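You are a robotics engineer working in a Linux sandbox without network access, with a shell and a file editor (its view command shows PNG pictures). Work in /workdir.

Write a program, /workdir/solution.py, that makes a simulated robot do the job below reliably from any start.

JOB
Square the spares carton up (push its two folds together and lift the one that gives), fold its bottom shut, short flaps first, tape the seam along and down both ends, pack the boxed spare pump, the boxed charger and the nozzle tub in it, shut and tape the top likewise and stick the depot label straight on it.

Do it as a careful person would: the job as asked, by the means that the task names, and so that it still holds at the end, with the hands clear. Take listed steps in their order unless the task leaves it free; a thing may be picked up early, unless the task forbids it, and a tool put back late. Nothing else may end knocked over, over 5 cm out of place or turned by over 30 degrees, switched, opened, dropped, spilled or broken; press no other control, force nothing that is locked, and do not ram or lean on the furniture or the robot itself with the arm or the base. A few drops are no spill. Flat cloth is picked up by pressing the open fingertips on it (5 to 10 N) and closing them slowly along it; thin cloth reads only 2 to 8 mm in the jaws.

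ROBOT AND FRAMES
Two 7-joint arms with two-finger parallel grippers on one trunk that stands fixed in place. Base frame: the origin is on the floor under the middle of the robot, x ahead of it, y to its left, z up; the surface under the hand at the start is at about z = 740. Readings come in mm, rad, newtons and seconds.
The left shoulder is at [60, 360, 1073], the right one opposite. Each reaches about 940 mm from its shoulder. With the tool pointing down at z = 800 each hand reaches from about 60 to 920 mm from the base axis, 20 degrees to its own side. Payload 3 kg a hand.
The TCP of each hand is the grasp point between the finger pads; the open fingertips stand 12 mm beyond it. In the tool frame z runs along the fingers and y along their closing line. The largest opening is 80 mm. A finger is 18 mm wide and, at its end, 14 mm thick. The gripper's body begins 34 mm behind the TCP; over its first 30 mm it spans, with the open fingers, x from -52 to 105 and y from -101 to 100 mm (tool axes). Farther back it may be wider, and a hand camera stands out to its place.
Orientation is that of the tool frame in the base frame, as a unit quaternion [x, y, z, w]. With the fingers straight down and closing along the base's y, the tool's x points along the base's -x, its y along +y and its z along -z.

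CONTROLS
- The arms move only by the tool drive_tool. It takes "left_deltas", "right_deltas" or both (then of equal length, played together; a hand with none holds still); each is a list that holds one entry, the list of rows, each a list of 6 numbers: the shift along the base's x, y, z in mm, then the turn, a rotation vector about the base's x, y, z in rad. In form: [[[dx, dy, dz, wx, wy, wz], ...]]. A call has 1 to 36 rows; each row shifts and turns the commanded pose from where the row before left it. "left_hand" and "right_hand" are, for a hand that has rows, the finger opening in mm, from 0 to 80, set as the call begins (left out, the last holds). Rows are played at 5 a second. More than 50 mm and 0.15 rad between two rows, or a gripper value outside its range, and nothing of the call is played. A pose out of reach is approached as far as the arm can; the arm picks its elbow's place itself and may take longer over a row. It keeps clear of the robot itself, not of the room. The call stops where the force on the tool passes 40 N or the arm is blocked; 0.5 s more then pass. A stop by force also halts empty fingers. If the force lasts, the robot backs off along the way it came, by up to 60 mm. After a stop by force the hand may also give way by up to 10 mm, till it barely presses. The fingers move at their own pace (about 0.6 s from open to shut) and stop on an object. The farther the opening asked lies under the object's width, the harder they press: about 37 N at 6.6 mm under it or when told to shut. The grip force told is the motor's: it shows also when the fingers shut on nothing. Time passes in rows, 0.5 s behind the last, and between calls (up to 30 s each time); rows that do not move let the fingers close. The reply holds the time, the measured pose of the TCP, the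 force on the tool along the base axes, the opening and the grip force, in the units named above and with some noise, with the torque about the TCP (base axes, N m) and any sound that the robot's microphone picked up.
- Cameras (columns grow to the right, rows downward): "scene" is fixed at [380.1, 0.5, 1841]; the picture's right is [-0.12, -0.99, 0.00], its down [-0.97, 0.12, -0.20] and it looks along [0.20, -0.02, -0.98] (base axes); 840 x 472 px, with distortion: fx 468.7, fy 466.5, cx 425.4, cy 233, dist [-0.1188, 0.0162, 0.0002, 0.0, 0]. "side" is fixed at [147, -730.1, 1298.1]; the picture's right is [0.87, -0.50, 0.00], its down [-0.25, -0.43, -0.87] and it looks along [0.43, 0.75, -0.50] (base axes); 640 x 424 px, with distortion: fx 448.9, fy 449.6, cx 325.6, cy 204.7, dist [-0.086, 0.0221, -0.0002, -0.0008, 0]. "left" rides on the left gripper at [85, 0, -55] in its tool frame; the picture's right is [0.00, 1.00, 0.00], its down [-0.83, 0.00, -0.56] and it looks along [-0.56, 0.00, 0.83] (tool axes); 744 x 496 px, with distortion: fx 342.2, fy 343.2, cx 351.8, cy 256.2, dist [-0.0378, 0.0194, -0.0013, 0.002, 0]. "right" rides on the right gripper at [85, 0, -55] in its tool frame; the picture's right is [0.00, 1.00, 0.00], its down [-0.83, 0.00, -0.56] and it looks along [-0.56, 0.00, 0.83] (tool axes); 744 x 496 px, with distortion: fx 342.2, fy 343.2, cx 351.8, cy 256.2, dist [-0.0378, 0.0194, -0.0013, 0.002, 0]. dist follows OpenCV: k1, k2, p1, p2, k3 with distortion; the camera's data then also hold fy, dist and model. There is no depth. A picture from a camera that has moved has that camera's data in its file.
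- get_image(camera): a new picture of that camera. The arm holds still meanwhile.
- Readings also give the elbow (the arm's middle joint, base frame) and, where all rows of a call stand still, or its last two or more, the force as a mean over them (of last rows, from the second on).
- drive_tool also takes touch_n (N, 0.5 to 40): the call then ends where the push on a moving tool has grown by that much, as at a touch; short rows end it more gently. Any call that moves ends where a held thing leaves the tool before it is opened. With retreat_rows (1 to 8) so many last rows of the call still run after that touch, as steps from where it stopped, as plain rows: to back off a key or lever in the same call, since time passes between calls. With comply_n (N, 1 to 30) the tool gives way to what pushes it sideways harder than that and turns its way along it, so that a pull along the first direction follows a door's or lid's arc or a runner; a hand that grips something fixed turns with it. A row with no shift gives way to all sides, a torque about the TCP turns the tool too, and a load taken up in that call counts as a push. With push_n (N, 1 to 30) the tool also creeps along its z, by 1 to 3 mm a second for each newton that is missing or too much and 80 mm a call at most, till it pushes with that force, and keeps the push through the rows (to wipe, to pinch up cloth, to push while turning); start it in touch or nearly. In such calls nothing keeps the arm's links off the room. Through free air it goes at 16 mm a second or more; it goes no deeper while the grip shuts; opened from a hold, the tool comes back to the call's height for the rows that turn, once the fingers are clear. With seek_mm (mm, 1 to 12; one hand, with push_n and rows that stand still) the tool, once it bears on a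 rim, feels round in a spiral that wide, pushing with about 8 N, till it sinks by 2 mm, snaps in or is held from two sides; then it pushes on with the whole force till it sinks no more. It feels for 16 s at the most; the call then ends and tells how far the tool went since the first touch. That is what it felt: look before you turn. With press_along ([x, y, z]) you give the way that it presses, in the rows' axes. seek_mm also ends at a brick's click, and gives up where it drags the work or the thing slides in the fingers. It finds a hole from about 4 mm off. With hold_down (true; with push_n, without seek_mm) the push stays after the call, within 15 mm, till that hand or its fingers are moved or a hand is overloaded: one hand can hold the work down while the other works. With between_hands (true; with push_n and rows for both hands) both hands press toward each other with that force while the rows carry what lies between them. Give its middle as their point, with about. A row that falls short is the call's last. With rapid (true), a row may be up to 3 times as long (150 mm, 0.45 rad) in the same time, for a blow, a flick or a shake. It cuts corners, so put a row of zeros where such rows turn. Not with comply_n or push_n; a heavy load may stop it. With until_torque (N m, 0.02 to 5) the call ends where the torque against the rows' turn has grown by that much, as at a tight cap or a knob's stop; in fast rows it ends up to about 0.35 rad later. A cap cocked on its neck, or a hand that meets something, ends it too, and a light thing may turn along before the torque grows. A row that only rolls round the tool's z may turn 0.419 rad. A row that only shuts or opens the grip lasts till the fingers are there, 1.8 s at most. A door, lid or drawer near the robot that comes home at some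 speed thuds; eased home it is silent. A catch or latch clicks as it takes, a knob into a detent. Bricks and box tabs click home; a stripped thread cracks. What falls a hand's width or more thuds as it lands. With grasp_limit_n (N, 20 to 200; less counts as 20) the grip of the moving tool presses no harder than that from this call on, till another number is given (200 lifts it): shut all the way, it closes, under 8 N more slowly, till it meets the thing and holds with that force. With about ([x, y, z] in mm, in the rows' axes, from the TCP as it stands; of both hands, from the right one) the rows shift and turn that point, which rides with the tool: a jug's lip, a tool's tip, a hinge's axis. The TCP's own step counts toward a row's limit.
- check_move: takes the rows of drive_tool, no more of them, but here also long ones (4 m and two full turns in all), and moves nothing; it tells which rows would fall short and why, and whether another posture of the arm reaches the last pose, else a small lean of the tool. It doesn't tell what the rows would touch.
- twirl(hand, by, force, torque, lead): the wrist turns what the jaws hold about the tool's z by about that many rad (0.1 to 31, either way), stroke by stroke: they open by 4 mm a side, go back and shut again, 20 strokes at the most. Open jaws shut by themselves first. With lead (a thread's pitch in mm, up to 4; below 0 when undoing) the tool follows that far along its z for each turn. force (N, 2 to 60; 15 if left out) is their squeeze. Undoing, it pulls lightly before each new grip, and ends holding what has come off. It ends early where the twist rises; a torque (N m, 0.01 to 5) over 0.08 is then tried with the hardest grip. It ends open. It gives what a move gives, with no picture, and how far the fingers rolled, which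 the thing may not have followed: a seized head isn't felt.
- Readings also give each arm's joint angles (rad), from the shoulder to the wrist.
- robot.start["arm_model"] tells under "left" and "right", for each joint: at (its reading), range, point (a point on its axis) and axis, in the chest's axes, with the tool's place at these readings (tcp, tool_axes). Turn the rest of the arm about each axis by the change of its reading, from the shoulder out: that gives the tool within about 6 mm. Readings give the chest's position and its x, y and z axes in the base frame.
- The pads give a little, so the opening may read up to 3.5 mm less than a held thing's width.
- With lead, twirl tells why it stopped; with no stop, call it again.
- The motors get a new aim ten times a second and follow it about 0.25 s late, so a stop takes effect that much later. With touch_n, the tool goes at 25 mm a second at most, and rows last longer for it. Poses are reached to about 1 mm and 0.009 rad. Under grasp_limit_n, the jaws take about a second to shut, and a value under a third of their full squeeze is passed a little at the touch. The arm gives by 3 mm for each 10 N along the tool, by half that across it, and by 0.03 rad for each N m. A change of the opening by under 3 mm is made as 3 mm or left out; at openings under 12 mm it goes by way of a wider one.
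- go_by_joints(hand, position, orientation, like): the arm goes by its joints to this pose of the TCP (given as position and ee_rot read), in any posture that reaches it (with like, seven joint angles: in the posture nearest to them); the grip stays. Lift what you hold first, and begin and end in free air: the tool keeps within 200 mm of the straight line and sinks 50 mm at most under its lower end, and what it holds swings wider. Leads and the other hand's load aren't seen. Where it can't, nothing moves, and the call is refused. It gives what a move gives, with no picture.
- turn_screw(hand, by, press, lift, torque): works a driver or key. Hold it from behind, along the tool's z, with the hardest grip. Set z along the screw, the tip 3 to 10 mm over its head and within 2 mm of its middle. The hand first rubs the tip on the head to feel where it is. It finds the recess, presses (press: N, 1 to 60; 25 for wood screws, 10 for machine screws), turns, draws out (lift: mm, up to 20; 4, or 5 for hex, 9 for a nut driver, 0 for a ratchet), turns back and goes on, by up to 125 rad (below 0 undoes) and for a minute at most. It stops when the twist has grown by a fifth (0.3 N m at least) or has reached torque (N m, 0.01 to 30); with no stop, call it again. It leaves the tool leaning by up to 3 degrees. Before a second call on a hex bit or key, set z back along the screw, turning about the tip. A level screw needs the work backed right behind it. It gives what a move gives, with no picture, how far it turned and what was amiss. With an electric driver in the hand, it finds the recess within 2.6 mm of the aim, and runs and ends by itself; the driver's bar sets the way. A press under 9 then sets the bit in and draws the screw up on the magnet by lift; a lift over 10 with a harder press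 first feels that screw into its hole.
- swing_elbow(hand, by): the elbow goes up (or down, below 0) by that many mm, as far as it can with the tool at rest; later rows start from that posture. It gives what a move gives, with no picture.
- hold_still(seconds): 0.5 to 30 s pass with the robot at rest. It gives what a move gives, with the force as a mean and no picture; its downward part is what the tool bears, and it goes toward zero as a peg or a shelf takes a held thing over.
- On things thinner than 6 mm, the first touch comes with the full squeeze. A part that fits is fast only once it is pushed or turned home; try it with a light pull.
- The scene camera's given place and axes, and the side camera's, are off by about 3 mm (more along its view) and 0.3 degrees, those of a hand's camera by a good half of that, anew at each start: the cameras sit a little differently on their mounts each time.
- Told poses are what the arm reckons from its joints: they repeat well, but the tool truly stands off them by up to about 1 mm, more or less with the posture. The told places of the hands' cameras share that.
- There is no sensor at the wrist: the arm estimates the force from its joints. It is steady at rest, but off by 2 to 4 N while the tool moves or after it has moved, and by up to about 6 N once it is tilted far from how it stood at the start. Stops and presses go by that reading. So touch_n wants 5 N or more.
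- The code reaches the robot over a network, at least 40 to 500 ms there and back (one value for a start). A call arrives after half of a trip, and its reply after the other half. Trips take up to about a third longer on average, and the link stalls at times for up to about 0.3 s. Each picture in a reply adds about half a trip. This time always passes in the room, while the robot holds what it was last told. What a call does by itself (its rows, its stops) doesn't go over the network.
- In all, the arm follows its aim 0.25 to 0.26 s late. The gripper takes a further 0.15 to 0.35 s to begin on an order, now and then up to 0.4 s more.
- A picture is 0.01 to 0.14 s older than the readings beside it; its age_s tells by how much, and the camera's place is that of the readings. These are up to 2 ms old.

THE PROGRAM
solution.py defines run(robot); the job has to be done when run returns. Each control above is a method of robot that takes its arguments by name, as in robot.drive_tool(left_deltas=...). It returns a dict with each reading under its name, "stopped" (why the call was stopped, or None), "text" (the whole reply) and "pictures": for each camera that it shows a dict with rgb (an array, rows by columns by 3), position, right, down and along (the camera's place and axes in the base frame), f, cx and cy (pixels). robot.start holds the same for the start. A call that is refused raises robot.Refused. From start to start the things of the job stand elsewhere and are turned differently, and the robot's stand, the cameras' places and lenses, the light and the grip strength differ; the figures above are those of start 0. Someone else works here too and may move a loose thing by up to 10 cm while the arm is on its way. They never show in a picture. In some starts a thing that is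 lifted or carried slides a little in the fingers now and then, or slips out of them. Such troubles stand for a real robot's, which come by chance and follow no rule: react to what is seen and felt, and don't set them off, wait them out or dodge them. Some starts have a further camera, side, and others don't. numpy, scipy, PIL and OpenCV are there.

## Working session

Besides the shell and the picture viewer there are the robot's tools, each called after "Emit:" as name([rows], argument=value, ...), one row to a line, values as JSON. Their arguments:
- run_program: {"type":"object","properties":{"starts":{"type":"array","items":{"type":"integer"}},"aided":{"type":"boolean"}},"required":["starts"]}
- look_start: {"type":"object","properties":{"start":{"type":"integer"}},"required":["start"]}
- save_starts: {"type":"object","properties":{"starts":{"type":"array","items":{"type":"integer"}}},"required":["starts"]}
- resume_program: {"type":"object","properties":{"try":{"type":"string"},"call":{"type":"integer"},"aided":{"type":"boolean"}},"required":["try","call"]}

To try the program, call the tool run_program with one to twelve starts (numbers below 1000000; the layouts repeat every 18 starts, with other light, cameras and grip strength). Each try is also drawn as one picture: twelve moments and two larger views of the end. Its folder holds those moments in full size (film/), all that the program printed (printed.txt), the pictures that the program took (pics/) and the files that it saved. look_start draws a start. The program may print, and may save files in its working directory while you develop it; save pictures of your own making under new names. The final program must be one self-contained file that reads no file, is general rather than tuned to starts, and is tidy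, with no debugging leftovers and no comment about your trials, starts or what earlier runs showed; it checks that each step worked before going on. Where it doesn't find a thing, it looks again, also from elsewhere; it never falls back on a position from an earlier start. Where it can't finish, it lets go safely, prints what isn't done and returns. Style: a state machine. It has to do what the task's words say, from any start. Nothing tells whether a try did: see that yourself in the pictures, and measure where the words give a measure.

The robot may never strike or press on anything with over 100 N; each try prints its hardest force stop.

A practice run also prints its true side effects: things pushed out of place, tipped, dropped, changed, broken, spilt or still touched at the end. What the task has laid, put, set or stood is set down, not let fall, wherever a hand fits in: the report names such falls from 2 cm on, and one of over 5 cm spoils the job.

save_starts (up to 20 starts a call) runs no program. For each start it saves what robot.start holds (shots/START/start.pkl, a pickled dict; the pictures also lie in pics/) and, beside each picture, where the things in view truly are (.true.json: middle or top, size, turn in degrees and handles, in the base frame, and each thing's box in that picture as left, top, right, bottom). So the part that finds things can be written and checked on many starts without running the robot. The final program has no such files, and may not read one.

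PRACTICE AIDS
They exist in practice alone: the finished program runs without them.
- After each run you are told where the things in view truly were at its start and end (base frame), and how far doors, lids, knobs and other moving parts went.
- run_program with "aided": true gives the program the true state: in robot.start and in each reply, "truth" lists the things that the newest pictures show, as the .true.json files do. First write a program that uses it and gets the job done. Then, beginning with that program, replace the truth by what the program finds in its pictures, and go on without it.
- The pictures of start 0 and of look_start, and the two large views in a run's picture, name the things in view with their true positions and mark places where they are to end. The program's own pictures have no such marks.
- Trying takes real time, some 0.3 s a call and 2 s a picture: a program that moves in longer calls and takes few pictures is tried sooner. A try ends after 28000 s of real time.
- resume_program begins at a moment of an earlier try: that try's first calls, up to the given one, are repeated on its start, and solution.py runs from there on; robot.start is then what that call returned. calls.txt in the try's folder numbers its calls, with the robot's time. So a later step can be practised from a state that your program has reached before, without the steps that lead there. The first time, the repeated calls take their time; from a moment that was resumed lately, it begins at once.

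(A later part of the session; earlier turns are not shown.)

```bash
cd /workdir && head -c 29000 src/p5_job.py
```

```text
# ---------------------------------------------------------------- the job

class State(Enum):
    SURVEY = auto()
    ARRANGE = auto()
    FETCH_TUB = auto()
    SQUARE_UP = auto()
    STAND_UP = auto()
    PLACE = auto()
    FOLD = auto()
    TAKE_GUN = auto()
    TAPE = auto()
    RETURN_GUN = auto()
    CHECK_TAPE = auto()
    TURN_OVER = auto()
    PACK = auto()
    TAKE_LABEL = auto()
    STICK_LABEL = auto()
    CHECK_LABEL = auto()
    DONE = auto()


OPEN_FLAPS, TENTED_FLAPS, SHUT_FLAPS = (0, 0, 0), (87, 48, 48), (90, 90, 90)
LABEL_OFFSET = 43
VIEWPOINTS = ((585, 0, 510), (620, 90, 430), (510, -80, 480), (640, 30, 370))


class Job:
    """Each state is the method of its name: it acts, checks, and returns the next state."""

    def __init__(self, robot):
        self.arms = Arms(robot)
        self.things = {}
        self.edge = None
        self.carton = None
        self.shear = 2.0
        self.rim = None
        self.flaps = OPEN_FLAPS
        self.gun_home = None
        self.to_pack = ["pump", "charger", "tub"]

    # ---- looking

    def look(self):
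        return [self.arms.look(hand) for hand in HANDS]

    def overviews(self):
        """Pairs of views of the whole table, each from another place."""
        for x, dy, height in VIEWPOINTS:
            for hand, y in zip(HANDS, (130, -370)):
                self.arms.travel(hand, survey_pose(x, y + dy, height), POSTURE_DOWN)
            yield self.look()

    def search(self, name):
        for views in self.overviews():
            spot = find_thing(name, views, self.things[name], 350)
            if spot:
                self.things[name] = spot
                return
        raise Trouble(f"the {name} is nowhere to be seen")

    def approach(self, name, plan, hover):
        """Hover over a thing until it is seen to lie where the planned grasp expects it."""
        for _ in range(4):
            expected = self.things[name]
            grasp = plan(expected)
            hover(grasp)
            spot = find_thing(name, [self.arms.look(grasp.hand)], expected, 110)
            if spot is None:
                self.raise_hand(grasp.hand)
                self.search(name)
                continue
            twist = wrap(spot.yaw - expected.yaw, 180)
            self.things[name] = spot = replace(spot, yaw=expected.yaw + twist)
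            if spot.distance(expected) < 10 and abs(twist) < 6:
                place = spot.to_room(expected.to_own(grasp.pose[0]))
                return replace(grasp, pose=(place, turn(UP, twist) @ grasp.pose[1]))
            self.raise_hand(grasp.hand)
        raise Trouble(f"the {name} is not seen well enough to be taken")

    def sight_lying(self):
        self.arms.move(*fold_poses(self.carton, 20, 150 + 170 * sin(self.shear)),
                       left_hand=80, right_hand=80)
        found = fit_lying(self.look(), self.carton, self.shear)
        if found is None:
            self.raise_hands()
            found = next(filter(None, (find_lying(views, self.carton)
                                       for views in self.overviews())), None)
            if found:
                self.carton, self.shear = found
            raise Trouble("the carton does not lie where it did")
        self.carton, self.shear = found

    def watch_pose(self, hand):
        return end_pose(hand, self.carton, 250, self.rim + 150 + 50 * cos(self.flaps[1]))

    def sight_standing(self):
        """Measure the standing carton from both ends; gives the views."""
        for hand in HANDS:
            self.arms.travel(hand, self.watch_pose(hand), POSTURE_AT_END[hand])
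        self.arms.move(**self.arms.aim, left_hand=80, right_hand=80)
        views = self.look()
        found = fit_standing(views, self.carton, self.rim, self.flaps)
        if found is None:
            raise Trouble("the carton does not stand where it did")
        self.carton, self.flaps = found
        return views

    def raise_hand(self, hand):
        place, axes = self.arms.aim[hand]
        rise = max(TABLE + (self.rim or 100) + 160 - place[2], 0)
        self.arms.move_one(hand, (place + UP * rise, axes))

    def raise_hands(self):
        for hand in HANDS:
            self.raise_hand(hand)

    # ---- making room

    def survey(self):
        wanted = {"label": Spot(720, 130), "pump": Spot(600, 170), "charger": Spot(600, 200),
                  "gun": Spot(650, -520), "tub": Spot(750, -180)}
        for views in self.overviews():
            self.edge = self.edge or find_table_edge(views)
            if self.carton is None:
                self.carton, self.shear = find_lying(views, Spot(620, -150)) or (None, 2.0)
            for name in wanted.keys() - self.things.keys():
                spot = find_thing(name, views, wanted[name], 300)
                if spot:
                    self.things[name] = spot
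            if self.edge and self.carton and len(self.things) == len(wanted):
                self.things["board"] = Spot(max(self.edge + 465, self.things["tub"].x + 45), -200)
                return State.ARRANGE
        raise Trouble("not all things of the job are in sight")

    def arrange(self):
        """Slide the flat carton square to the robot, to where both folds are free."""
        def press(spot, height):
            return top_pose("left", spot, -20, height), top_pose("right", spot, 255, height + 1)

        self.sight_lying()
        path = plan_flat(self.things, self.edge, self.carton)
        self.arms.move_both([press(self.carton, 120), press(self.carton, 25)])
        self.arms.move(*press(self.carton, 6), step=5)
        self.arms.move_both([press(spot, 6) for spot in path], step=10, swing=0.03)
        self.carton = path[-1]
        self.arms.move(*press(self.carton, 120))
        self.sight_lying()
        if self.carton.distance(path[-1]) > 15 or abs(self.carton.yaw - path[-1].yaw) > 5:
            raise Trouble("the flat carton did not follow the fingers")
        return State.FETCH_TUB

    def fetch_tub(self):
        """Draw the tub nearer if it stands too far off to be lifted into the carton."""
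        arms = self.arms
        early = self.rim is None
        carton = plan_standing(self.things, self.edge, LOW_RIM) if early else self.carton
        others = blocks_of(self.things, ["tub"])
        later = others + [standing_block(carton, LOW_RIM + FLAP)]
        now = others + [flat_block(self.carton)] if early else later
        if plan_grasp("tub", self.things["tub"], later).gap < 15:
            def over(pose):
                return shifted(pose, UP * 50 - pose[1][:, 2] * 70)

            def hover(grasp):
                other = HANDS[grasp.hand == "left"]
                arms.travel(other, survey_pose(450, -430 * SIDE[other]), POSTURE_DOWN)
                high = shifted(grasp.pose, unit(SHOULDER[grasp.hand] - grasp.pose[0]) * 200 + UP * 170)
                arms.travel(grasp.hand, high, POSTURE_FLIPPED)
                arms.move_one(grasp.hand, over(grasp.pose), 72)

            self.raise_hands()
            grasp = self.approach("tub", lambda spot: plan_far_grasp(spot, now), hover)
            hand, tub = grasp.hand, self.things["tub"]
            goal = plan_tub_spot(tub, later, now)
            if goal is None:
                raise Trouble("there is no room to stand the tub")
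            arms.move_one(hand, grasp.pose, step=12)
            if arms.grip(hand, 0, limit=20) < 35:
                raise Trouble("the fingers missed the tub")
            end = shifted(grasp.pose, goal.at() - tub.at())
            arms.move_one(hand, [shifted(grasp.pose, UP * 3), shifted(end, UP * 3), end], step=12)
            self.things["tub"] = goal
            arms.grip(hand, 72)
            arms.move_one(hand, over(end), step=20)
            self.things["tub"] = find_tub([arms.look(hand)], goal, 200) or goal
            arms.move_one(hand, shifted(over(end), UP * 130 - AHEAD * 80))
            arms.travel(hand, survey_pose(450, -430 * SIDE[hand]), POSTURE_DOWN)
        return State.SQUARE_UP if early else State.PACK

    # ---- squaring up

    def square_up(self):
        self.sight_lying()
        if self.shear < 8:
            self.push_folds()
            self.sight_lying()
            if self.shear < 6:
                raise Trouble("no fold gave")
        if self.shear < 48:
            self.lift_fold()
            self.sight_lying()
        if self.shear < 48:
            raise Trouble("the carton fell flat again")
        return State.STAND_UP

    def push_folds(self):
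        """Push the two folds together and raise the one that gives, until it stays ajar."""
        arms, spot = self.arms, self.carton

        def raised(shear):
            return (backstop_pose(spot, shear),
                    top_pose("right", spot, 116 + 170 * cos(shear) + 3 * sin(shear),
                             170 * sin(shear) - 3, lean=-12, corner=-9))

        arms.move_both([fold_poses(spot, 9, 120), fold_poses(spot, 9, 20)],
                       left_hand=40, right_hand=40)
        arms.move_both([fold_poses(spot, 9, 2), fold_poses(spot, -12, 2),
                        fold_poses(spot, -12, 2, lift=10)], step=4)
        arms.move_both([raised(shear) for shear in (15, 25, 35, 45, 55, 62)], step=10)
        arms.move_both([raised(shear) for shear in (55, 45, 35, 25, 12)], step=15)
        arms.move(right=shifted(raised(12)[1], spot.u * 15))
        self.shear = 12.0

    def lift_fold(self):
        """Swing the open fold up past square, so that the carton springs back less."""
        arms, spot, start = self.arms, self.carton, self.shear
        arms.move(backstop_pose(spot, start, 3, 60), straddle_pose(spot, start, 15, 70),
                  left_hand=40, right_hand=80)
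        arms.move(backstop_pose(spot, start, 3), straddle_pose(spot, start, 15, 6), step=15)
        arms.move_both([(backstop_pose(spot, shear), straddle_pose(
            spot, shear, *(vec(-5, 6) * np.interp(shear, (60, 80), (1, 0)))))
            for shear in np.linspace(start, 90, 10)], step=9)
        arms.move(right=straddle_pose(spot, 90, 0, -7), step=4)
        arms.move(left=[top_pose("left", spot, a, height)
                        for a, height in ((-185, 60), (-220, 120), (-350, 280))])
        arms.move(right=[straddle_pose(spot, shear, 0, -6) for shear in range(95, 126, 5)], step=10)
        arms.move(right=[straddle_pose(spot, shear, 0, -4 if shear > 75 else 5)
                         for shear in range(120, 54, -5)], step=15)
        arms.move(right=[straddle_pose(spot, 55, 40, 30), straddle_pose(spot, 55, 50, 110)], step=15)
        self.shear = 58.0

    def stand_up(self):
        """Squeeze the carton square between the hands and stand it on its top flaps."""
        arms, spot = self.arms, self.carton
        goal = plan_standing(self.things, self.edge, TALL_RIM)
        for hand, pose in zip(HANDS, sheared_clamp(spot, self.shear, 80, 170)):
            arms.travel(hand, pose, (*POSTURE_AT_END[hand][:6], -0.2))
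        arms.move_both([sheared_clamp(spot, self.shear, 35, 60), sheared_clamp(spot, self.shear, 20)],
                       left_hand=44, right_hand=44)
        arms.move_both([sheared_clamp(spot, shear, 1) for shear in np.linspace(self.shear, 90, 6)],
                       step=8)
        arms.move(*sheared_clamp(spot, 90, -6), step=3)
        self.check_squeeze()
        arms.move(*sheared_clamp(spot, 90, -6, 72), step=15)
        start, end = spot.moved(0, -4), goal.moved(0, 45.5)
        arms.move_both([clamp_poses(start.toward(end, k), 208, 90 * k - 45, HALF_LENGTH - 6, 14)
                        for k in np.linspace(0, 1, 25)])
        arms.move(*stood_clamp(goal, -6), step=10)
        self.carton, self.rim = goal, TALL_RIM
        arms.move(*stood_clamp(goal, 10), step=3)
        arms.move_both([stood_clamp(goal, 18, 40), stood_clamp(goal, 90, 200)])
        self.sight_standing()
        return State.FOLD

    def check_squeeze(self):
        squeeze = (self.arms.force("right") - self.arms.force("left")) @ self.carton.u / 2
        if squeeze < 4:
            raise Trouble("the carton is not felt between the hands")

    def place(self):
        """Shift the standing carton between the hands if the next work needs it elsewhere."""
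        arms, spot, height = self.arms, self.carton, self.rim - 26
        goal = plan_standing(self.things, self.edge, self.rim, spot)
        if goal != spot:
            arms.move_both([turning_clamp(spot, height + up, 0, gap)
                            for up, gap in ((170, 80), (40, 18), (0, 12))],
                           step=25, left_hand=64, right_hand=64)
            arms.move(*turning_clamp(spot, height, 0, -7.5), step=4)
            self.check_squeeze()
            arms.move_both([turning_clamp(spot.toward(goal, k), height + 7, 0, -7.5)
                            for k in np.linspace(0, 1, 9)], step=8)
            self.carton = goal
            arms.move_both([turning_clamp(goal, height, 0, gap) for gap in (-7.5, 8)], step=3)
            arms.move_both([turning_clamp(goal, height + up, 0, gap)
                            for up, gap in ((40, 18), (170, 80))], step=20)
            self.sight_standing()
        return State.FOLD

    # ---- folding

    def fold(self):
        """Fold the short flaps in and the long ones over them; they spring up to a low tent."""
        arms, spot, hinge = self.arms, self.carton, self.rim - 3

        def at_end(hand, out, height, b=0):
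            return end_pose(hand, spot, out, hinge + height, b)

        def on_short(angle):
            return [at_end(hand, 122 - 32 * sin(angle) + 2 * cos(angle),
                           32 * cos(angle) + 2 * sin(angle)) for hand in HANDS]

        def across_short(a, b, height):
            return pose_with(spot.at(a, b, hinge + height),
                             frame(-UP * cos(20) - spot.v * sin(20), -spot.v), (-9, 0, 12))

        def long_edge(angle):
            return 87 - FLAP * sin(angle), 1 + FLAP * cos(angle) + 2 * sin(angle) + sin(2 * angle)

        def on_near(angle, lift=0):
            b, height = long_edge(angle)
            return at_end("left", 102, height + lift, -b - 4)

        def on_far(angle, lift=0):
            b, height = long_edge(angle)
            return pose_with(spot.at(30, b, hinge + height + lift), frame(-UP, -spot.v), (0, 0, 12))

        arms.move(*[at_end(hand, 150, 32) for hand in HANDS], left_hand=60, right_hand=60)
        arms.move_both([on_short(angle) for angle in range(0, 106, 15)], step=5)
        arms.move(right=[at_end("right", 110, 35), at_end("right", 170, 120),
                         across_short(30, 5, 130)], right_hand=80)
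        arms.move(right=across_short(20, 5, 60), step=15)
        arms.move(right=[across_short(8, 7, 35), across_short(0, 18, 2)], step=8)
        arms.move(left=[at_end("left", 110, 15), at_end("left", 150, 40),
                        at_end("left", 150, 105, -90), on_near(0, 14)], left_hand=0, step=20)
        arms.move(left=[on_near(angle) for angle in range(0, 91, 9)], step=7)
        arms.move(right=[across_short(0, 15, 20), across_short(30, 10, 115), on_far(0, 18)], step=20)
        arms.move(right=[on_far(angle) for angle in range(0, 46, 9)], step=7)
        arms.move(left=[on_near(70), on_near(50), on_near(40, 25), at_end("left", 200, 150)], step=15)
        arms.move(right=[on_far(angle) for angle in range(54, 91, 9)], step=7)
        arms.move(right=[on_far(70), on_far(50), on_far(40, 25), on_far(40, 120)], step=15)
        self.flaps = TENTED_FLAPS
        self.sight_standing()
        if min(self.flaps[1:]) < 30:
            raise Trouble("a long flap is still open")
        return State.TAKE_GUN

    # ---- taping

    def take_gun(self):
        arms = self.arms

        def hover(grasp):
            arms.travel("right", shifted(grasp.pose, UP * 300), POSTURE_OVER_GUN)
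            arms.move(right=shifted(grasp.pose, UP * 120), right_hand=80)

        pose = self.approach("gun", lambda spot: Grasp("right", gun_grasp(spot)), hover).pose
        self.gun_home = self.gun_home or self.things["gun"]
        arms.move(right=shifted(pose, UP * 50), right_hand=50)
        arms.move(right=pose, step=12)
        if not 18 < arms.grip("right", 0) < 26:
            raise Trouble("the fingers missed the gun's handle")
        arms.move(right=shifted(pose, UP * 20), step=5)
        arms.move(right=shifted(pose, UP * 300), step=20)
        arms.travel("right", taping_pose(self.carton, 200, self.rim + 60, 165), POSTURE_TAPING)
        return State.TAPE

    def tape(self):
        """Lay one strip: up the right end, along the seam and down the left end."""
        arms, spot, top = self.arms, self.carton, self.rim + 3

        def roller(a, height, slant):
            return taping_pose(spot, a, top + height, slant)

        def holding(a, height, lean):
            return top_pose("left", spot, a, top + height, lean, corner=9)

        self.look()
        arms.travel("left", holding(-190, 170, 11), (*POSTURE_DOWN[:6], -0.8))
        arms.move(left=[holding(-110, 110, 11), holding(-95, 70, 11)], left_hand=80)
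        arms.move(left=holding(-95, -8, 11), step=12)
        arms.move(right=[roller(190, 0, 185), roller(160, -52, 212), roller(142, -52, 212)],
                  step=20, swing=0.06)
        wall = self.press_roller(lambda a: roller(a, -52, 212), 142, -1)
        arms.heard = ""
        arms.move(right=roller(wall, -25, 212), step=4)
        arms.move(right=roller(wall, -6, 195), step=4, swing=0.04)
        arms.move(right=[roller(wall - 2, 2, 190), roller(wall - 8, 7, 185), roller(105, 7, 180)],
                  step=3, swing=0.04)
        arms.move(right=[roller(70, 7, 178), roller(40, 7, 178)], step=8, swing=0.04)
        arms.move(left=[holding(-100, 50, 11), holding(-250, 130, 11), holding(-450, 250, 8)], step=25)
        arms.move(right=[roller(0, 7, 168), roller(-60, 7, 148), roller(-108, 7, 130),
                         roller(-112, 7, 115)], step=10, swing=0.05)
        crossing = [crossed_pose(spot, a, b, top + height) for a, b, height in (
            (-400, 45, 250), (-150, 60, 240), (0, 20, 160), (0, 0, 20))]
        arms.move(left=crossing, step=25)
        arms.move(left=crossed_pose(spot, 0, 0, top - 11), step=5)
        arms.move(right=[roller(-128, 8, 115), roller(-142, 8, 115), roller(-144, -16, 118)], step=5)
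        wall = self.press_roller(lambda a: roller(a, -16, 118), -144, 1)
        arms.move(right=roller(wall, -58, 118), step=3)
        for slant in range(136, 153, 4):
            arms.move(right=roller(wall - 2, -58, slant), swing=0.05)
            if "snap" in arms.heard:
                break
        arms.move(right=roller(-195, -55, 125), step=10)
        self.flaps = SHUT_FLAPS
        arms.move(left=crossing[::-1] + [crossed_pose(spot, -520, 0, top + 250)], step=25)
        arms.move(right=[roller(-195, 40, 130), roller(-100, 80, 165), roller(200, 60, 165)],
                  step=25, swing=0.06)
        return State.RETURN_GUN

    def press_roller(self, pose_at, a, way):
        """Advance the roller along the carton until it presses on the wall; gives where."""
        arms = self.arms
        arms.pause()
        rest, width = arms.force("right"), arms.width("right")
        for _ in range(18):
            a += 2.5 * way
            arms.move(right=[pose_at(a)] * 3)
            push = (rest - arms.force("right")) @ self.carton.u * way
            if push + 2.5 * (arms.width("right") - width) > 9:
                return a
        raise Trouble("the roller does not meet the carton")

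    def return_gun(self):
        arms, pose = self.arms, gun_grasp(self.gun_home)
        arms.travel("right", shifted(pose, UP * 300), POSTURE_OVER_GUN)
        arms.move(right=shifted(pose, UP * 30), step=25)
        arms.move(right=pose, step=6)
        arms.grip("right", 50)
        self.things["gun"] = self.gun_home
        arms.move(right=shifted(pose, UP * 300))
        return State.CHECK_TAPE

    def check_tape(self):
        self.sight_standing()
        return State.TURN_OVER if self.rim == TALL_RIM else State.TAKE_LABEL

    # ---- packing

    def turn_over(self):
        """Take the carton between the hands, turn it upright and set it down."""
        arms, spot = self.arms, self.carton
        goal = plan_standing(self.things, self.edge, LOW_RIM)
        arms.move_both([turning_clamp(spot, 270, roll, 70) for roll in range(0, -181, -15)],
                       swing=0.1, left_hand=64, right_hand=64)
        arms.move_both([turning_clamp(spot, height, -180, gap) for height, gap in ((180, 18), (111, 12))],
                       step=25)
        arms.move(*turning_clamp(spot, 111, -180, -7.5), step=4)
        self.check_squeeze()
        arms.move(*turning_clamp(spot, 185, -180, -7.5), step=15)
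        arms.move_both([turning_clamp(spot.toward(goal, k), 185, 180 * k - 180, -7.5)
                        for k in np.linspace(0, 1, 49)])
        arms.move(*turning_clamp(goal, 77, 0, -7.5), step=10)
        self.carton, self.rim, self.flaps = goal, LOW_RIM, OPEN_FLAPS
        arms.move(*turning_clamp(goal, 77, 0, 8), step=3)
        arms.move_both([turning_clamp(goal, 110, 0, 18), turning_clamp(goal, 250, 0, 90)], step=20)
        self.sight_standing()
        return State.PACK

    def pack(self):
        """Put the next item in: the pump to the right, the charger to the left, the tub between."""
        arms, spot, name = self.arms, self.carton, self.to_pack[0]
        _, width, height = BOXES[name]
        side, tip, offset = {"pump": (1, 10, 24), "charger": (-1, 6, 20), "tub": (0, 0, 0)}[name]
        blocks = blocks_of(self.things, [name]) + [standing_block(spot, LOW_RIM + FLAP)]

        def aloft(pose):
            return vec(*pose[0][:2], TABLE + 245), pose[1]

        def hover(grasp):
            other = HANDS[grasp.hand == "left"]
            arms.travel(other, survey_pose(430, -480 * SIDE[other]), POSTURE_DOWN)
            arms.travel(grasp.hand, aloft(grasp.pose),
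                        (*POSTURE_DOWN[:6], -np.radians(grasp.yaw) * SIDE[grasp.hand]))
            arms.move_one(grasp.hand, shifted(grasp.pose, UP * 110), 76)

        def inside(a, level, lean=0):
            return (spot.at(side * a, 17, level),
                    turn(spot.v, -side * lean) @ downward(spot.yaw + 90, 8))

        grasp = self.approach(name, lambda item: plan_grasp(name, item, blocks), hover)
        hand = grasp.hand
        arms.move_one(hand, [shifted(grasp.pose, UP * 50), grasp.pose], step=15)
        if abs(arms.grip(hand, 0, limit=20) - width) > 5:
            raise Trouble(f"the fingers missed the {name}")
        arms.move_one(hand, aloft(grasp.pose), step=20)
        start, end = Spot(*grasp.pose[0][:2], grasp.yaw), spot.moved(0, 17, 90)
        carry = [start.toward(end, k) for k in np.linspace(0, 1, 7)[1:]]
        arms.move_one(hand, [(place.at(height=255), downward(place.yaw, 8)) for place in carry])
        floor = height - 1.5 + width / 2 * sin(tip)
        arms.move_one(hand, inside(0, floor + 25), step=15)
        arms.move_one(hand, inside(offset, floor + 12, tip), step=6, swing=0.05)
        arms.move_one(hand, inside(offset, floor + 1, tip), step=3)
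        arms.grip(hand, width + 14)
        arms.move_one(hand, inside(offset - 6, height + 32, tip), step=8)
        if side:
            arms.move_one(hand, inside(-16, height + 32), 0, step=8, swing=0.05)
            arms.move_one(hand, [inside(-21, height - 4, -6), inside(10, height - 4)],
                          step=5, swing=0.04)
            for opening in (30, 55, 78):
                arms.move_one(hand, arms.aim[hand], opening)
        arms.move_one(hand, [inside(0, 80), inside(0, 260)], 76, step=18)
        arms.look(hand)
        del self.things[self.to_pack.pop(0)]
        self.sight_standing()
        return State.PACK if self.to_pack else State.PLACE

    # ---- labelling

    def take_label(self):
        """Pinch the end of the label that stands out of the feeder and peel it off."""
        arms = self.arms

        def hover(_):
            spot = self.things["label"]
            arms.travel("left", (spot.at(-40, 0, 270), downward(spot.yaw, 10)), POSTURE_DOWN)
            arms.move(left=(spot.at(-10, 0, 170), downward(spot.yaw, 10)), left_hand=80)

        self.approach("label", lambda spot: Grasp("left", label_pinch(spot)), hover)
        spot = self.things["label"]
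        arms.move(left=[label_pinch(spot, 50, 140), label_pinch(spot, 36, 40)], left_hand=50)
        arms.move(left=[label_pinch(spot, 36), label_pinch(spot)], step=8)
        arms.grip("left", 14)
        arms.grip("left", 0)
        arms.move(left=label_pinch(spot, 15, 60), step=5)
        arms.move(left=label_pinch(spot, 15, 190), step=15)
        self.look()
        return State.STICK_LABEL

    def stick_label(self):
        """Lay the label on the far flap, free end first, and hold it down while letting go."""
        arms, spot, top = self.arms, self.carton, self.rim + 3

        def laying(a, height, dip):
            return pinch_pose(spot, a, top + height, dip, LABEL_OFFSET)

        def rubbing(a, height):
            return top_pose("right", spot, a, top + height, 25, LABEL_OFFSET, corner=9)

        arms.move(left=laying(-13, 170, 40), step=25)
        self.look()
        arms.move(left=laying(-13, 100, 40), step=15)
        self.look()
        arms.move(left=[laying(57 - 111 * cos(slope), 111 * sin(slope), 40) for slope in (51, 40, 30)]
                  + [laying(-47, 35, 46), laying(-50, 24, 52)], step=5, swing=0.04)
        self.look()
        arms.move(right=[rubbing(120, 120), rubbing(42, 20)], right_hand=30)
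        arms.move(right=rubbing(42, -6), step=4)
        self.look()
        arms.grip("left", 10)
        arms.move(left=[laying(-60, 25, 52), laying(-85, 32, 52)], step=4)
        self.look()
        arms.move(left=laying(-250, 150, 52))
        self.look()
        return State.CHECK_LABEL

    def check_label(self):
        arms, spot, top = self.arms, self.carton, self.rim + 3

        def rubbing(a, height):
            return top_pose("right", spot, a, top + height, 25, LABEL_OFFSET, corner=9)

        arms.move(right=[rubbing(-62, -6), rubbing(-62, 15)], step=6)
        for opening in (0, 46):
            arms.move(right=rubbing(55, 15), right_hand=opening)
            arms.move(right=[rubbing(55, -6), rubbing(-62, -6), rubbing(-62, 15)], step=6)
        arms.move(right=top_pose("right", spot, -20, top + 110, b=LABEL_OFFSET), right_hand=80)
        self.look()
        return State.DONE


def run(robot):
    job, state = Job(robot), State.SURVEY
    while state is not State.DONE:
        state = getattr(job, state.name.lower())()
```

```bash
cd /workdir && cat src/p2_see.py src/tail.py build.py lg.sh rp.py
```

```text
# ---------------------------------------------------------------- seeing

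class View:
    """One undistorted picture with its camera and its colour classes."""

    def __init__(self, picture):
        self.lens = np.array([[picture["f"], 0, picture["cx"]],
                              [0, picture.get("fy", picture["f"]), picture["cy"]], [0, 0, 1]])
        self.axes = np.array([picture[key] for key in ("right", "down", "along")], float)
        self.place = vec(*picture["position"])
        raw = np.ascontiguousarray(picture["rgb"], np.float32)
        dist = vec(*picture.get("dist", [0] * 5))
        self.rgb = cv2.GaussianBlur(cv2.undistort(raw, self.lens, dist), (0, 0), 0.7)
        inside = cv2.undistort(np.ones(raw.shape[:2], np.float32), self.lens, dist) > 0.99
        self.clear = cv2.erode(inside.astype(np.uint8), np.ones((5, 5), np.uint8))
        self.log = np.log(self.rgb + 4)
        red, green, blue = np.moveaxis(self.log, 2, 0)
        redness, yellowness = red - green, green - blue
        self.red = (redness > 0.45) & (yellowness < 0.3)
        self.yellow = (yellowness > 0.8) & (redness > -0.05) & (redness < 0.3)
        self.green = (redness < -0.2) & (yellowness > 0.03)
        self.brown = (redness > 0.02) & (yellowness > 0.13) & (red - blue > 0.22) & ~self.red
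        self.tape = self.brown & (red - blue > 0.8) & (redness > 0.22)
        self.card = self.brown & ~self.yellow & ~self.tape
        self.grey = (abs(redness) < 0.2) & (abs(yellowness) < 0.14)

    def project(self, points):
        rays = (points - self.place) @ self.axes.T
        rays[..., 2] = np.maximum(rays[..., 2], 5)
        return (rays / rays[..., 2:]) @ self.lens[:2].T

    def cover(self, solids):
        """The pixels that these convex solids, each given by its corners, cover."""
        mask = np.zeros(self.clear.shape, np.uint8)
        for corners in solids:
            if ((corners - self.place) @ self.axes[2]).max() > 5:
                hull = cv2.convexHull((self.project(corners) * 16).astype(np.int32))
                cv2.fillConvexPoly(mask, hull, 1, shift=4)
        return mask

    def hide(self, solids):
        self.clear &= 1 - self.cover(solids)

    def share(self, mask, solids):
        """The share of the solids' visible pixels that lie in the mask."""
        return cv2.mean(mask.astype(np.uint8), self.cover(solids) & self.clear)[0]

    def flatten(self, image, corner, row_step, column_step, shape):
        """Resample an image on a plane of the room."""
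        plane = np.column_stack([column_step, row_step, corner - self.place])
        return cv2.warpPerspective(np.asarray(image, np.float32), self.lens @ self.axes @ plane,
                                   shape[::-1], flags=cv2.INTER_LINEAR | cv2.WARP_INVERSE_MAP)

    def plan(self, image, spot, height, cells, grain):
        """An image as seen from above: rows run along the spot's u, columns along its v."""
        corner = spot.at(-cells * grain, -cells * grain, height)
        return self.flatten(image, corner, spot.u * grain, spot.v * grain, (2 * cells + 1,) * 2)

    def votes(self, mask):
        """1 in the mask, -1 outside it and 0 where the view is blocked."""
        return (mask * np.float32(2) - 1) * self.clear


def mount_error(view, pose, opening):
    """How far a hand's camera sits from its told place, in tool axes, by the pads' dark rims."""
    rim = [(9.2, z, 0.8, 0) for z in np.linspace(-3, 7, 12)]
    rim += [(7.2 - t, -6.9 - 0.96 * t, 0.55, -0.55) for t in np.linspace(0, 7, 12)]
    errors = cuboid(*[np.arange(-7, 7.1, 0.5)] * 3)
    light = cv2.GaussianBlur(view.log[:, :, 0], (0, 0), 2)

    def brightness(side):
        points = np.array([(9, s * (opening / 2 + y + side * dy), z + side * dz)
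                           for y, z, dy, dz in rim for s in (-1, 1)])
        pixels = view.project(pose[0] + (points - errors[:, None]) @ pose[1].T)
        return cv2.remap(light, pixels.astype(np.float32), None, cv2.INTER_LINEAR).mean(axis=1)

    contrast = brightness(1) - brightness(-1)
    return errors[contrast >= contrast.max() - 0.03].mean(axis=0)


def fit_outline(views, masks, model, guess, steps):
    """The numbers, sought from the guess, for which the model's outline best fills the masks."""
    votes = [view.votes(mask) for view, mask in zip(views, masks)]

    def misfit(numbers):
        solids = model(*numbers)
        covers = [view.cover(solids) for view in views]
        return -sum(cv2.mean(v, c)[0] * cv2.countNonZero(c) for v, c in zip(votes, covers))

    best = vec(*guess)
    for scale in (1, -0.4):
        simplex = np.vstack([best, best + np.diag(steps) * scale])
        best = minimize(misfit, best, method="Nelder-Mead", options=dict(
            initial_simplex=simplex, xatol=0.15, fatol=10, maxfev=80 * len(guess))).x
    return [float(number) for number in best]


def filled(views, masks, solids):
    """The share of the solids' visible pixels, over all views, that lie in the masks."""
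    covers = [(view.cover(solids) & view.clear) > 0 for view in views]
    return sum(m[c].sum() for m, c in zip(masks, covers)) / (sum(c.sum() for c in covers) + 50)


def patch_mean(image, grain, length, width, a=0.0, b=0.0):
    """For each cell of a plan, the mean over a rectangle that lies (a, b) away from it."""
    size = [2 * int(side / grain / 2) + 1 for side in (width, length)]
    shift = np.float32([[1, 0, -b / grain], [0, 1, -a / grain]])
    return cv2.warpAffine(cv2.blur(image, size), shift, image.shape[1::-1])


def best_spot(rate, middle, yaws, cells, grain):
    """The spot, and its score, where the plans made by rate(spot) peak."""
    found = []
    for yaw in yaws:
        spot = replace(middle, yaw=float(yaw))
        _, score, _, (column, row) = cv2.minMaxLoc(rate(spot))
        found.append((spot.moved((row - cells) * grain, (column - cells) * grain), score))
    return max(found, key=lambda entry: entry[1])


def find_blob(views, masks, height, patches, middle, span, yaws, grain):
    """Where some rectangles (length, width, a, b) collect the most votes."""
    cells = int(span / grain)
    votes = [view.votes(mask) for view, mask in zip(views, masks)]

    def rate(spot):
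        plan = np.clip(sum(view.plan(v, spot, height, cells, grain)
                           for view, v in zip(views, votes)), -1, 1)
        return sum(patch_mean(plan, grain, *patch) for patch in patches) / len(patches)

    return best_spot(rate, middle, yaws, cells, grain)


def find_table_edge(views):
    """The x of the table's near edge."""
    rows = sum(view.flatten(view.green, vec(200, -700, TABLE), 2 * AHEAD, 4 * LEFTWARD, (250, 260))
               for view in views).clip(0, 1).mean(axis=1)
    return 200.0 + 2 * int(np.argmax(rows > 0.25)) if rows.max() > 0.25 else None


def fit_lying(views, spot, shear):
    """Spot and shear angle of the lying carton, or None if it is not about there."""
    masks = [view.card for view in views]
    x, y, yaw, shear = fit_outline(
        views, masks, lambda x, y, yaw, shear: lying_panels(Spot(x, y, yaw), abs(shear)),
        (spot.x, spot.y, spot.yaw, shear), (8, 8, 2, 6))
    spot, shear = Spot(x, y, yaw), abs(shear)
    return (spot, shear) if filled(views, masks, lying_panels(spot, shear)) > 0.88 else None


def find_lying(views, middle):
    spot, score = find_blob(views, [view.card for view in views], 10, [(410, 270, 0, 0)],
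                            middle, 600, range(-150, -29, 5), 5)
    return fit_lying(views, spot.moved(-85), 2) if score > 0.4 else None


def find_gun(views, middle, span):
    masks = [view.red for view in views]
    patches = [(120, 18, -89, -15.5), (52, 52, 35, 10)]
    spot, score = find_blob(views, masks, 46, patches, middle, span + 160, range(-90, 91, 5), 3)
    if score < 0.4:
        return None
    spot = Spot(*fit_outline(views, masks, lambda *numbers: gun_parts(Spot(*numbers)),
                             (spot.x, spot.y, spot.yaw), (4, 4, 2)))
    return spot if filled(views, masks, gun_parts(spot)) > 0.7 else None


def find_tub(views, middle, span):
    masks = [view.yellow for view in views]
    width, _, height = BOXES["tub"]
    spot, score = find_blob(views, masks, height, [(40, 40, 0, 0)], middle, span + 60, [0], 2)
    if score < 0.2:
        return None

    def lid(x, y):
        return [Spot(x, y).to_room(drum(0, 0, width / 2, (height - 8, height)))]

    x, y = fit_outline(views, masks, lid, (spot.x, spot.y), (3, 3))
    return Spot(x, y) if filled(views, masks, lid(x, y)) > 0.55 else None


def find_printed(view, name, middle, span):
    """The printed top of the pump's or the charger's box, or the label: (spot, score)."""
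    length, width, height = BOXES[name]
    light = view.log[:, :, 0]

    def outline(spot, cells, grain):
        plan = cv2.GaussianBlur(view.plan(view.log, spot, height, cells, grain), (0, 0), 1 / grain)
        seen = view.plan(view.clear, spot, height, cells, grain)
        seen = (patch_mean(seen, grain, 8, 8) > 0.99)[:, :, None]
        along, across = (slope * seen / grain for slope in np.gradient(plan, axis=(0, 1)))
        sides = [patch_mean(along, grain, 0, width - 6, s * length / 2, 0) for s in (-1, 1)]
        sides += [patch_mean(across, grain, length - 6, 0, 0, s * width / 2) for s in (-1, 1)]
        steps = [np.linalg.norm(side, axis=2) for side in sides]
        return np.prod([step / (step + 0.04) for step in steps], axis=0) ** 0.25

    def printed(spot, cells, grain):
        plan = view.plan(light, spot, height, cells, grain)
        operation = cv2.MORPH_TOPHAT if name == "pump" else cv2.MORPH_BLACKHAT
        ink = np.minimum(cv2.morphologyEx(plan, operation, np.ones((5, 5), np.uint8)), 0.5)
        halves = [patch_mean(ink, grain, length * 0.35, width * 0.7, s * length * 0.18)
                  for s in (-1, 1)]
        ground = view.green if name == "pump" else view.grey & (light > 4.7)
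        ground = view.plan(ground & view.clear, spot, height, cells, grain)
        margin = sum(patch_mean(ground, grain, 4, width - 6, s * (length / 2 - 4), 0)
                     + patch_mean(ground, grain, length - 6, 4, 0, s * (width / 2 - 4))
                     for s in (-1, 1)) / 4
        return np.minimum(np.minimum(*halves) / 0.08, 1) * margin * outline(spot, cells, grain)

    cells = int(span + length) // 2
    spot, score = best_spot(lambda s: printed(s, cells, 2), middle, range(-90, 90, 4), cells, 2)
    window = np.zeros((281, 281), np.float32)
    window[132:149, 132:149] = 1
    spot, _ = best_spot(lambda s: outline(s, 140, 0.5) * window, spot,
                        spot.yaw + np.arange(-4, 4.1, 0.5), 140, 0.5)
    return spot, score


def find_thing(name, views, middle, span):
    """The spot of a named thing within a span of the middle, or None."""
    if name == "gun":
        return find_gun(views, middle, span)
    if name == "tub":
        return find_tub(views, middle, span)
    for view in views:
        spot, score = find_printed(view, name, middle, span)
        if score > {"pump": 0.52, "charger": 0.74, "label": 0.4}[name]:
            return spot
    return None


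def fit_standing(views, spot, rim, flaps):
    """Spot and flap angles (short, near, far) of the standing carton, or None."""
    masks = [view.brown & ~view.yellow for view in views]

    def model(x, y, yaw, *angles):
        return standing_panels(Spot(x, y, yaw), rim, *np.clip(angles, -30, 90))

    x, y, yaw = fit_outline(views, masks, lambda *place: model(*place, *flaps),
                            (spot.x, spot.y, spot.yaw), (10, 10, 3))
    numbers = fit_outline(views, masks, model, (x, y, yaw, *flaps), (2, 2, 1, -12, -12, -12))
    if filled(views, masks, model(*numbers)) < 0.75:
        return None
    return Spot(*numbers[:3]), np.clip(numbers[3:], -30, 90)




# ================= development tail (not part of the final program)
import sys, pickle, base64, time, traceback, builtins
np.set_printoptions(precision=1, suppress=True, linewidth=220)
_log = open("log.txt", "w")
def _p(*a): builtins.print(*a, file=_log, flush=True)
_D = dict(n=CFG.get("call", 0), T={}, fresh=set(), states=[])
def _I(v): return "(" + ",".join("%d" % round(float(a)) for a in v) + ")"
def _upd(r):
    _D["fresh"] = set()
    for t in r.get("truth", []): _D["T"][t["name"]] = t; _D["fresh"].add(t["name"])
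def _truth():
    T, F = _D["T"], _D["fresh"]; o = []
    if "spares carton" in F: t = T["spares carton"]; o.append("C%s y%d t%d" % (_I(t["centre"]), t["yaw"], t["tilt"]))
    o += ["".join(w[0] for w in n.split()[2:]) + "=%d" % t["now"] for n, t in sorted(T.items())
          if "now" in t and n in F and ("left wall" in n or ("flap" in n and abs(t["now"]) > 3))]
    return " ".join(o)
def _where():
    f = sys._getframe(2)
    while f and not isinstance(f.f_locals.get("self"), Job) and f.f_code.co_name != "experiment": f = f.f_back
    return "%s:%d" % (f.f_code.co_name, f.f_lineno - f.f_code.co_firstlineno) if f else "?"
class _Robot:
    def __init__(s, r): s.r = r; s.Refused = r.Refused; s.start = r.start; _upd(r.start)
    def __getattr__(s, name):
        def f(**kw):
            r = getattr(s.r, name)(**kw); _upd(r)
            _D["n"] += 1
            if name in ("get_image", "check_move"): return r
            o = ["#%d %.0fs %s" % (_D["n"], r["time"], _where())]
            for h in HANDS:
                o.append("%s%s f%s w%.1f" % (h[0].upper(), _I(r[h + "_position"]), _I(r[h + "_contact_force"]), r[h + "_gripper_width"]))
            o += [l for l in r["text"].splitlines() if "heard" in l]
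            _p(*o, "|", _truth(), "| q", *[np.round(r[h + "_joint angles"], 2).tolist() for h in HANDS], "|", *[
                "%s%s y%d t%d" % (n.split()[-1], _I(t["centre"]), t["yaw"], t.get("tilt", 0)) for n, t in _D["T"].items() if n in _D["fresh"] and n.split()[-1] in ("gun", "pump", "charger", "tub", "label")])
            if r["stopped"]: _p("!STOP", r["stopped"][:150])
            return r
        return f
def _show(v):
    if isinstance(v, Spot): return "S(%.1f,%.1f,%.1f)" % (v.x, v.y, v.yaw)
    if isinstance(v, Grasp): return "G(%s %s gap %d yaw %d along %d)" % (v.hand, _I(v.pose[0]), v.gap, v.yaw, v.along)
    if isinstance(v, (tuple, list)): return " ".join(_show(a) for a in v[-4:])
    if isinstance(v, float): return "%.2f" % v
    return str(v).replace("\n", "")
def _trace(name):
    g = globals()[name]
    def f(*a, **k):
        t = time.process_time(); r = g(*a, **k)
        key = a[0] if isinstance(a[0], str) else "carton" if name.startswith("fi") and "gun" not in name else ""
        tr = [(_I(v["centre"]), v["yaw"]) for n, v in _D["T"].items() if n.split()[-1] == key]
        _p("  >", name, key, _show(r), *tr, "%.1fs" % (time.process_time() - t)); return r
    globals()[name] = f
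for _n in CFG["trace"]:
    if _n in globals(): _trace(_n)
def _enc(v):
    if isinstance(v, Spot): return ("__S", v.x, v.y, v.yaw)
    if isinstance(v, State): return ("__E", v.name)
    if isinstance(v, dict): return {k: _enc(a) for k, a in v.items()}
    return v
def _dec(v):
    if isinstance(v, tuple) and v and isinstance(v[0], str) and v[0] == "__S": return Spot(*v[1:])
    if isinstance(v, tuple) and v and isinstance(v[0], str) and v[0] == "__E": return State[v[1]]
    if isinstance(v, dict): return {k: _dec(a) for k, a in v.items()}
    return v
class _End(BaseException): pass
def _state(name):
    g = getattr(Job, name)
    def f(self):
        if CFG.get("state"):
            s = pickle.loads(base64.b64decode(CFG.pop("state")))
            self.__dict__.update(_dec(s["job"])); self.arms.aim = s["aim"]; self.arms.mount = s["mount"]
            if "experiment" in globals(): experiment(self); raise _End
            return State[CFG.get("goto") or s["name"].upper()]
        _D["states"].append(dict(name=name, n=_D["n"], job=pickle.loads(pickle.dumps(_enc({k: v for k, v in self.__dict__.items() if k != "arms"}))), aim=dict(self.arms.aim), mount=dict(self.arms.mount)))
        pickle.dump(_D["states"], open("states.pkl", "wb"))
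        _p("==", len(_D["states"]) - 1, name, "call", _D["n"], "grip", self.arms.reply.get("right_grip_force"))
        if name == CFG.get("until") and len(_D["states"]) > 1: raise _End
        try: return g(self)
        except Trouble as e: _p("!TROUBLE", name, str(e)[:150]); raise
    setattr(Job, name, f)
for _s in State:
    if hasattr(Job, _s.name.lower()): _state(_s.name.lower())
_run = run
def run(robot):
    try: _run(_Robot(robot))
    except _End: pass
    except Trouble as e: _p("!END", e)
    except Exception: _p("!CRASH", traceback.format_exc())
def chk(arms, hand, path):
    rows = []; a = arms.aim[hand]
    for b in path:
        rows.append(np.r_[b[0] - a[0], Rotation.from_matrix(b[1] @ a[1].T).as_rotvec()].tolist()); a = b
    return arms.robot.check_move(**{hand + "_deltas": [rows]})["text"][:260].replace("\n", " ")
#!/usr/bin/env python3
"""build.py [final] [from=RUN:INDEX] [until=state] [goto=STATE] [x=file]"""
import sys,glob,pickle,base64
A=dict(a.split('=') if '=' in a else (a,1) for a in sys.argv[1:])
src=''.join(open(f).read() for f in sorted(glob.glob('/workdir/src/p[1-9]_*.py')))
if 'final' not in A:
    C=dict(trace='find_thing fit_lying fit_standing plan_flat plan_standing plan_far_grasp plan_tub_spot mount_error find_table_edge fit_held_gun tape_cover fit_held_label'.split(),until=A.get('until'),goto=A.get('goto'))
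    if 'from' in A:
        r,i=A['from'].split(':'); d=glob.glob('/workdir/runs/'+r+'*')[0]; s=pickle.load(open(d+'/states.pkl','rb'))[int(i)]
        C.update(call=s['n'],state=base64.b64encode(pickle.dumps(s)).decode()); print('resume',d.split('/')[-1],'call',s['n'],s['name'])
    src+='\n\nCFG = %r\n'%C+open('/workdir/src/tail.py').read()
    if 'x' in A: src+=open(A['x']).read()
open('/workdir/solution.py','w').write(src); compile(src,'solution.py','exec')
#!/bin/bash
# lg.sh RUNPREFIX [regex] [fields]: log lines
for d in runs/$1*; do echo "--- $d"; grep -E "${2:-^[^#]}" $d/log.txt | cut -d'|' -f${3:-1,2}; done
def rp(name, *pairs):
    import glob
    p = glob.glob('/workdir/src/' + name + '*')[0]; s = open(p).read()
    for a, b in zip(pairs[::2], pairs[1::2]):
        if isinstance(a, tuple):
            i = s.index(a[0]); j = s.index(a[1], i) if a[1] else len(s); s = s[:i] + b + s[j:]
        else:
            assert s.count(a) == 1, (s.count(a), a); s = s.replace(a, b)
    open(p, 'w').write(s)
```

```bash
cd /workdir && cat kin.py tmp/k2.py tmp/t4.py; ls; cat mont.py
```

```text
import pickle,numpy as np
from scipy.spatial.transform import Rotation as Rot
np.set_printoptions(precision=2, suppress=True, linewidth=200)
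S=pickle.load(open('/workdir/shots/16/start.pkl','rb'))
M={h:{k:np.array(v,float) for k,v in m.items()} for h,m in S['arm_model'].items() if h in('left','right')}; C=np.array(S['chest position'])
def rod(a,t):
    K=np.array([[0,-a[2],a[1]],[a[2],0,-a[0]],[-a[1],a[0],0]]); return np.eye(3)+np.sin(t)*K+(1-np.cos(t))*K@K
def fk(h,q):
    m=M[h]; R=np.eye(3); t=C.copy(); P=[];A=[]
    for i in range(7):
        a=m['axis'][i]/np.linalg.norm(m['axis'][i]); p=m['point'][i]
        P.append(R@p+t); A.append(R@a)
        r=rod(a,q[i]-m['at'][i]); t=t+R@(p-r@p); R=R@r
    return R@m['tcp']+t, R@m['tool_axes'].T, np.array(P), np.array(A)
def ik(h,p,R,q,it=60):
    q=np.array(q,float); lo,hi=M[h]['range'].T
    for k in range(it):
        t,r,P,A=fk(h,q)
        e=np.r_[p-t,300*Rot.from_matrix(R@r.T).as_rotvec()]
        n=np.linalg.norm(e)
        if n<0.3: break
        J=np.r_[np.cross(A,t-P).T,300*A.T]
        if n>100: e=e*100/n
        free=np.ones(7,bool)
        for _ in range(3):
            Jf=J*free; dq=Jf.T@np.linalg.solve(Jf@Jf.T+100*np.eye(6),e)
            bad=((q<=lo+1e-6)&(dq<0))|((q>=hi-1e-6)&(dq>0))
            if not bad.any(): break
            free&=~bad
        q=np.clip(q+dq,lo,hi)
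    return q,n
def margin(h,q):
    lo,hi=M[h]['range'].T; return np.minimum(q-lo,hi-q)
def sols(h,p,R,n=25,seed=0):
    rng=np.random.default_rng(seed); out=[]
    for k in range(n):
        q0=M[h]['at']+rng.normal(0,1,7)*[0.7,0.4,0.7,0.3,1,0.5,1.3]*(k>0)
        q,e=ik(h,np.asarray(p,float),R,np.clip(q0,*M[h]['range'].T))
        if e<1: out.append((margin(h,q).min(),q,fk(h,q)[2][3]))
    return sorted(out,key=lambda a:-a[0])
def jac(h,q,p,R):
    t,r,P,A=fk(h,q); return np.r_[p-t,300*Rot.from_matrix(R@r.T).as_rotvec()], np.r_[np.cross(A,t-P).T,300*A.T]
def free(h,p,R,q,it=40):
    q=np.array(q,float)
    for k in range(it):
        e,J=jac(h,q,p,R); n=np.linalg.norm(e)
        if n<0.5: break
        q=q+J.T@np.linalg.solve(J@J.T+30*np.eye(6),e*min(1,60/n))
    return q,n
def best(h,p,R,q):
    """best margin along the self-motion, limits ignored on the way"""
    q,n=free(h,p,R,q)
    if n>1: return -9,q
    out=[(margin(h,q).min(),q)]
    for s in (1,-1):
        a=q.copy(); d=None
        for k in range(22):
            v=np.linalg.svd(jac(h,a,p,R)[1])[2][-1]
            v=v*s if d is None else v*np.sign(v@d); d=v
            a,n=free(h,p,R,a+0.12*v,5); out.append((margin(h,a).min(),a))
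    return max(out,key=lambda o:o[0])
import sys; sys.path.insert(0,'/workdir'); sys.path.insert(0,'/workdir/tmp')
from t4 import *
import kin
def follow(h,path,q):
    out=[]
    for a,b in zip(path,path[1:]):
        rv=Rotation.from_matrix(b[1]@a[1].T).as_rotvec(); m=(9,0); e=0
        for t in np.linspace(0,1,15):
            q,n=kin.ik(h,a[0]+(b[0]-a[0])*t,Rotation.from_rotvec(rv*t).as_matrix()@a[1],q); mm=kin.margin(h,q); m=min(m,(mm.min(),mm.argmin()+1)); e=max(e,n)
        out.append('%.2f/%d q5 %.1f%s'%(*m,q[4],' ERR' if e>2 else ''))
    return ' | '.join(out),q
if __name__=='__main__':
 for k in (0,1,5,14,15,16):
  th,e,c=layout(k); print(th['gun'])
  for rim in (186,102):
    s=Spot(e+140,-180,-68); g=gun_grasp(th['gun'])
    q,_=kin.ik('right',*shifted(g,UP*100),POSTURE_OVER_GUN)
    end=taping_pose(s,200,rim+60,165)
    mid=(vec(e+230,-400,TABLE+rim+130),gun_axes(Spot(0,0,-125),130)@GUN_GRIP[1])
    print(k,rim,*follow('right',[shifted(g,UP*100),mid,end],q))
import sys,time,glob; sys.path.insert(0,'/workdir')
from dev import load,survey
exec(''.join(open('src/'+f).read() for f in('p1_geom.py','p4_plan.py')))
EDGE=[368,368,418,418,368,418,368,418,418,368,418,418,418,418,368,468,418,418]
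def layout(k):
    T=survey(k)[1]; S=lambda n,dy=0:Spot(*T[n]['centre'][:2],T[n]['yaw']+dy)
    return dict(gun=S('red tape gun'),tub=S('nozzle tub'),pump=S('boxed spare pump'),charger=S('boxed charger'),label=S('depot label',90),board=Spot(max(EDGE[k]+465,S('nozzle tub').x+45),-200)),EDGE[k],S('spares carton')
if __name__=='__main__':
  I=lambda L:' '.join('%d'%min(a,99) for a in L)
  for k in range(18):
    th,e,c=layout(k); B=blocks_of(th); F=feet_of(B)
    A=plan_standing(th,e,TALL_RIM); Bs=plan_standing(th,e,LOW_RIM); o='%2d'%k
    t2={n:v for n,v in th.items() if n not in ITEMS}; t=time.time(); Cs=plan_standing(t2,e,LOW_RIM,Bs); t=time.time()-t
    tp=lambda s,rim:[(crossed_pose(s,0,20,rim+163),taping_pose(s, -140, rim - 58, 118))]
    for s,rim,prs,BB in ((A,TALL_RIM,[stood_clamp(A,18),turning_clamp(A,111,-180,18)]+tp(A,TALL_RIM),B),(Bs,LOW_RIM,[turning_clamp(Bs,76,0,18)],B),(Cs,LOW_RIM,tp(Cs,LOW_RIM),blocks_of(t2))):
        o+=' | %d %d %d: '%(s.x,s.y,s.yaw)+I(pair_leeways(BB,prs,60))+' w%d'%wrist_play(s,rim)
    done=[]
    for n in ITEMS:
        done.append(n); g=plan_grasp(n,th[n],blocks_of(th,done)+[standing_block(Bs,187)])
        o+=' |%d %s %d'%(g.gap,g.hand[0],g.yaw)
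    if g.gap<15:
        fl=flat_block(plan_flat(th,e,c)[-1]); O=blocks_of(th,['tub']); g=plan_far_grasp(th['tub'],O+[fl]); s=plan_tub_spot(th['tub'],O+[standing_block(Bs,187)],O+[fl])
        o+=' far %s %d -> %s'%(g.hand[0],leeway(O+[fl],g.hand,g.pose,72),s and (s.x-th['tub'].x,s.y-th['tub'].y))
    print(o)
  print(t)
build.py
dev.py
kin.py
last.sh
lg.sh
mont.py
pics
rp.py
runs
shots
solution.py
src
start0
tmp
#!/usr/bin/env python3
import sys,cv2,numpy as np,os
# mont.py out cols scale files...
out,cols,sc=sys.argv[1],int(sys.argv[2]),float(sys.argv[3])
ims=[]
for f in sys.argv[4:]:
    crop=None
    if '@' in f: f,c=f.split('@'); crop=[int(v) for v in c.split(',')]
    im=cv2.imread(f)
    if crop: im=im[crop[1]:crop[3],crop[0]:crop[2]]
    im=cv2.resize(im,None,fx=sc,fy=sc,interpolation=cv2.INTER_AREA if sc<1 else cv2.INTER_CUBIC)
    cv2.putText(im,os.path.basename(f)[:-4],(4,14),0,0.5,(0,255,255),1)
    ims.append(im)
H=max(i.shape[0] for i in ims);W=max(i.shape[1] for i in ims)
rows=(len(ims)+cols-1)//cols
M=np.zeros((rows*H,cols*W,3),np.uint8)
for k,i in enumerate(ims): M[k//cols*H:k//cols*H+i.shape[0],k%cols*W:k%cols*W+i.shape[1]]=i
cv2.imwrite(out,M)
```

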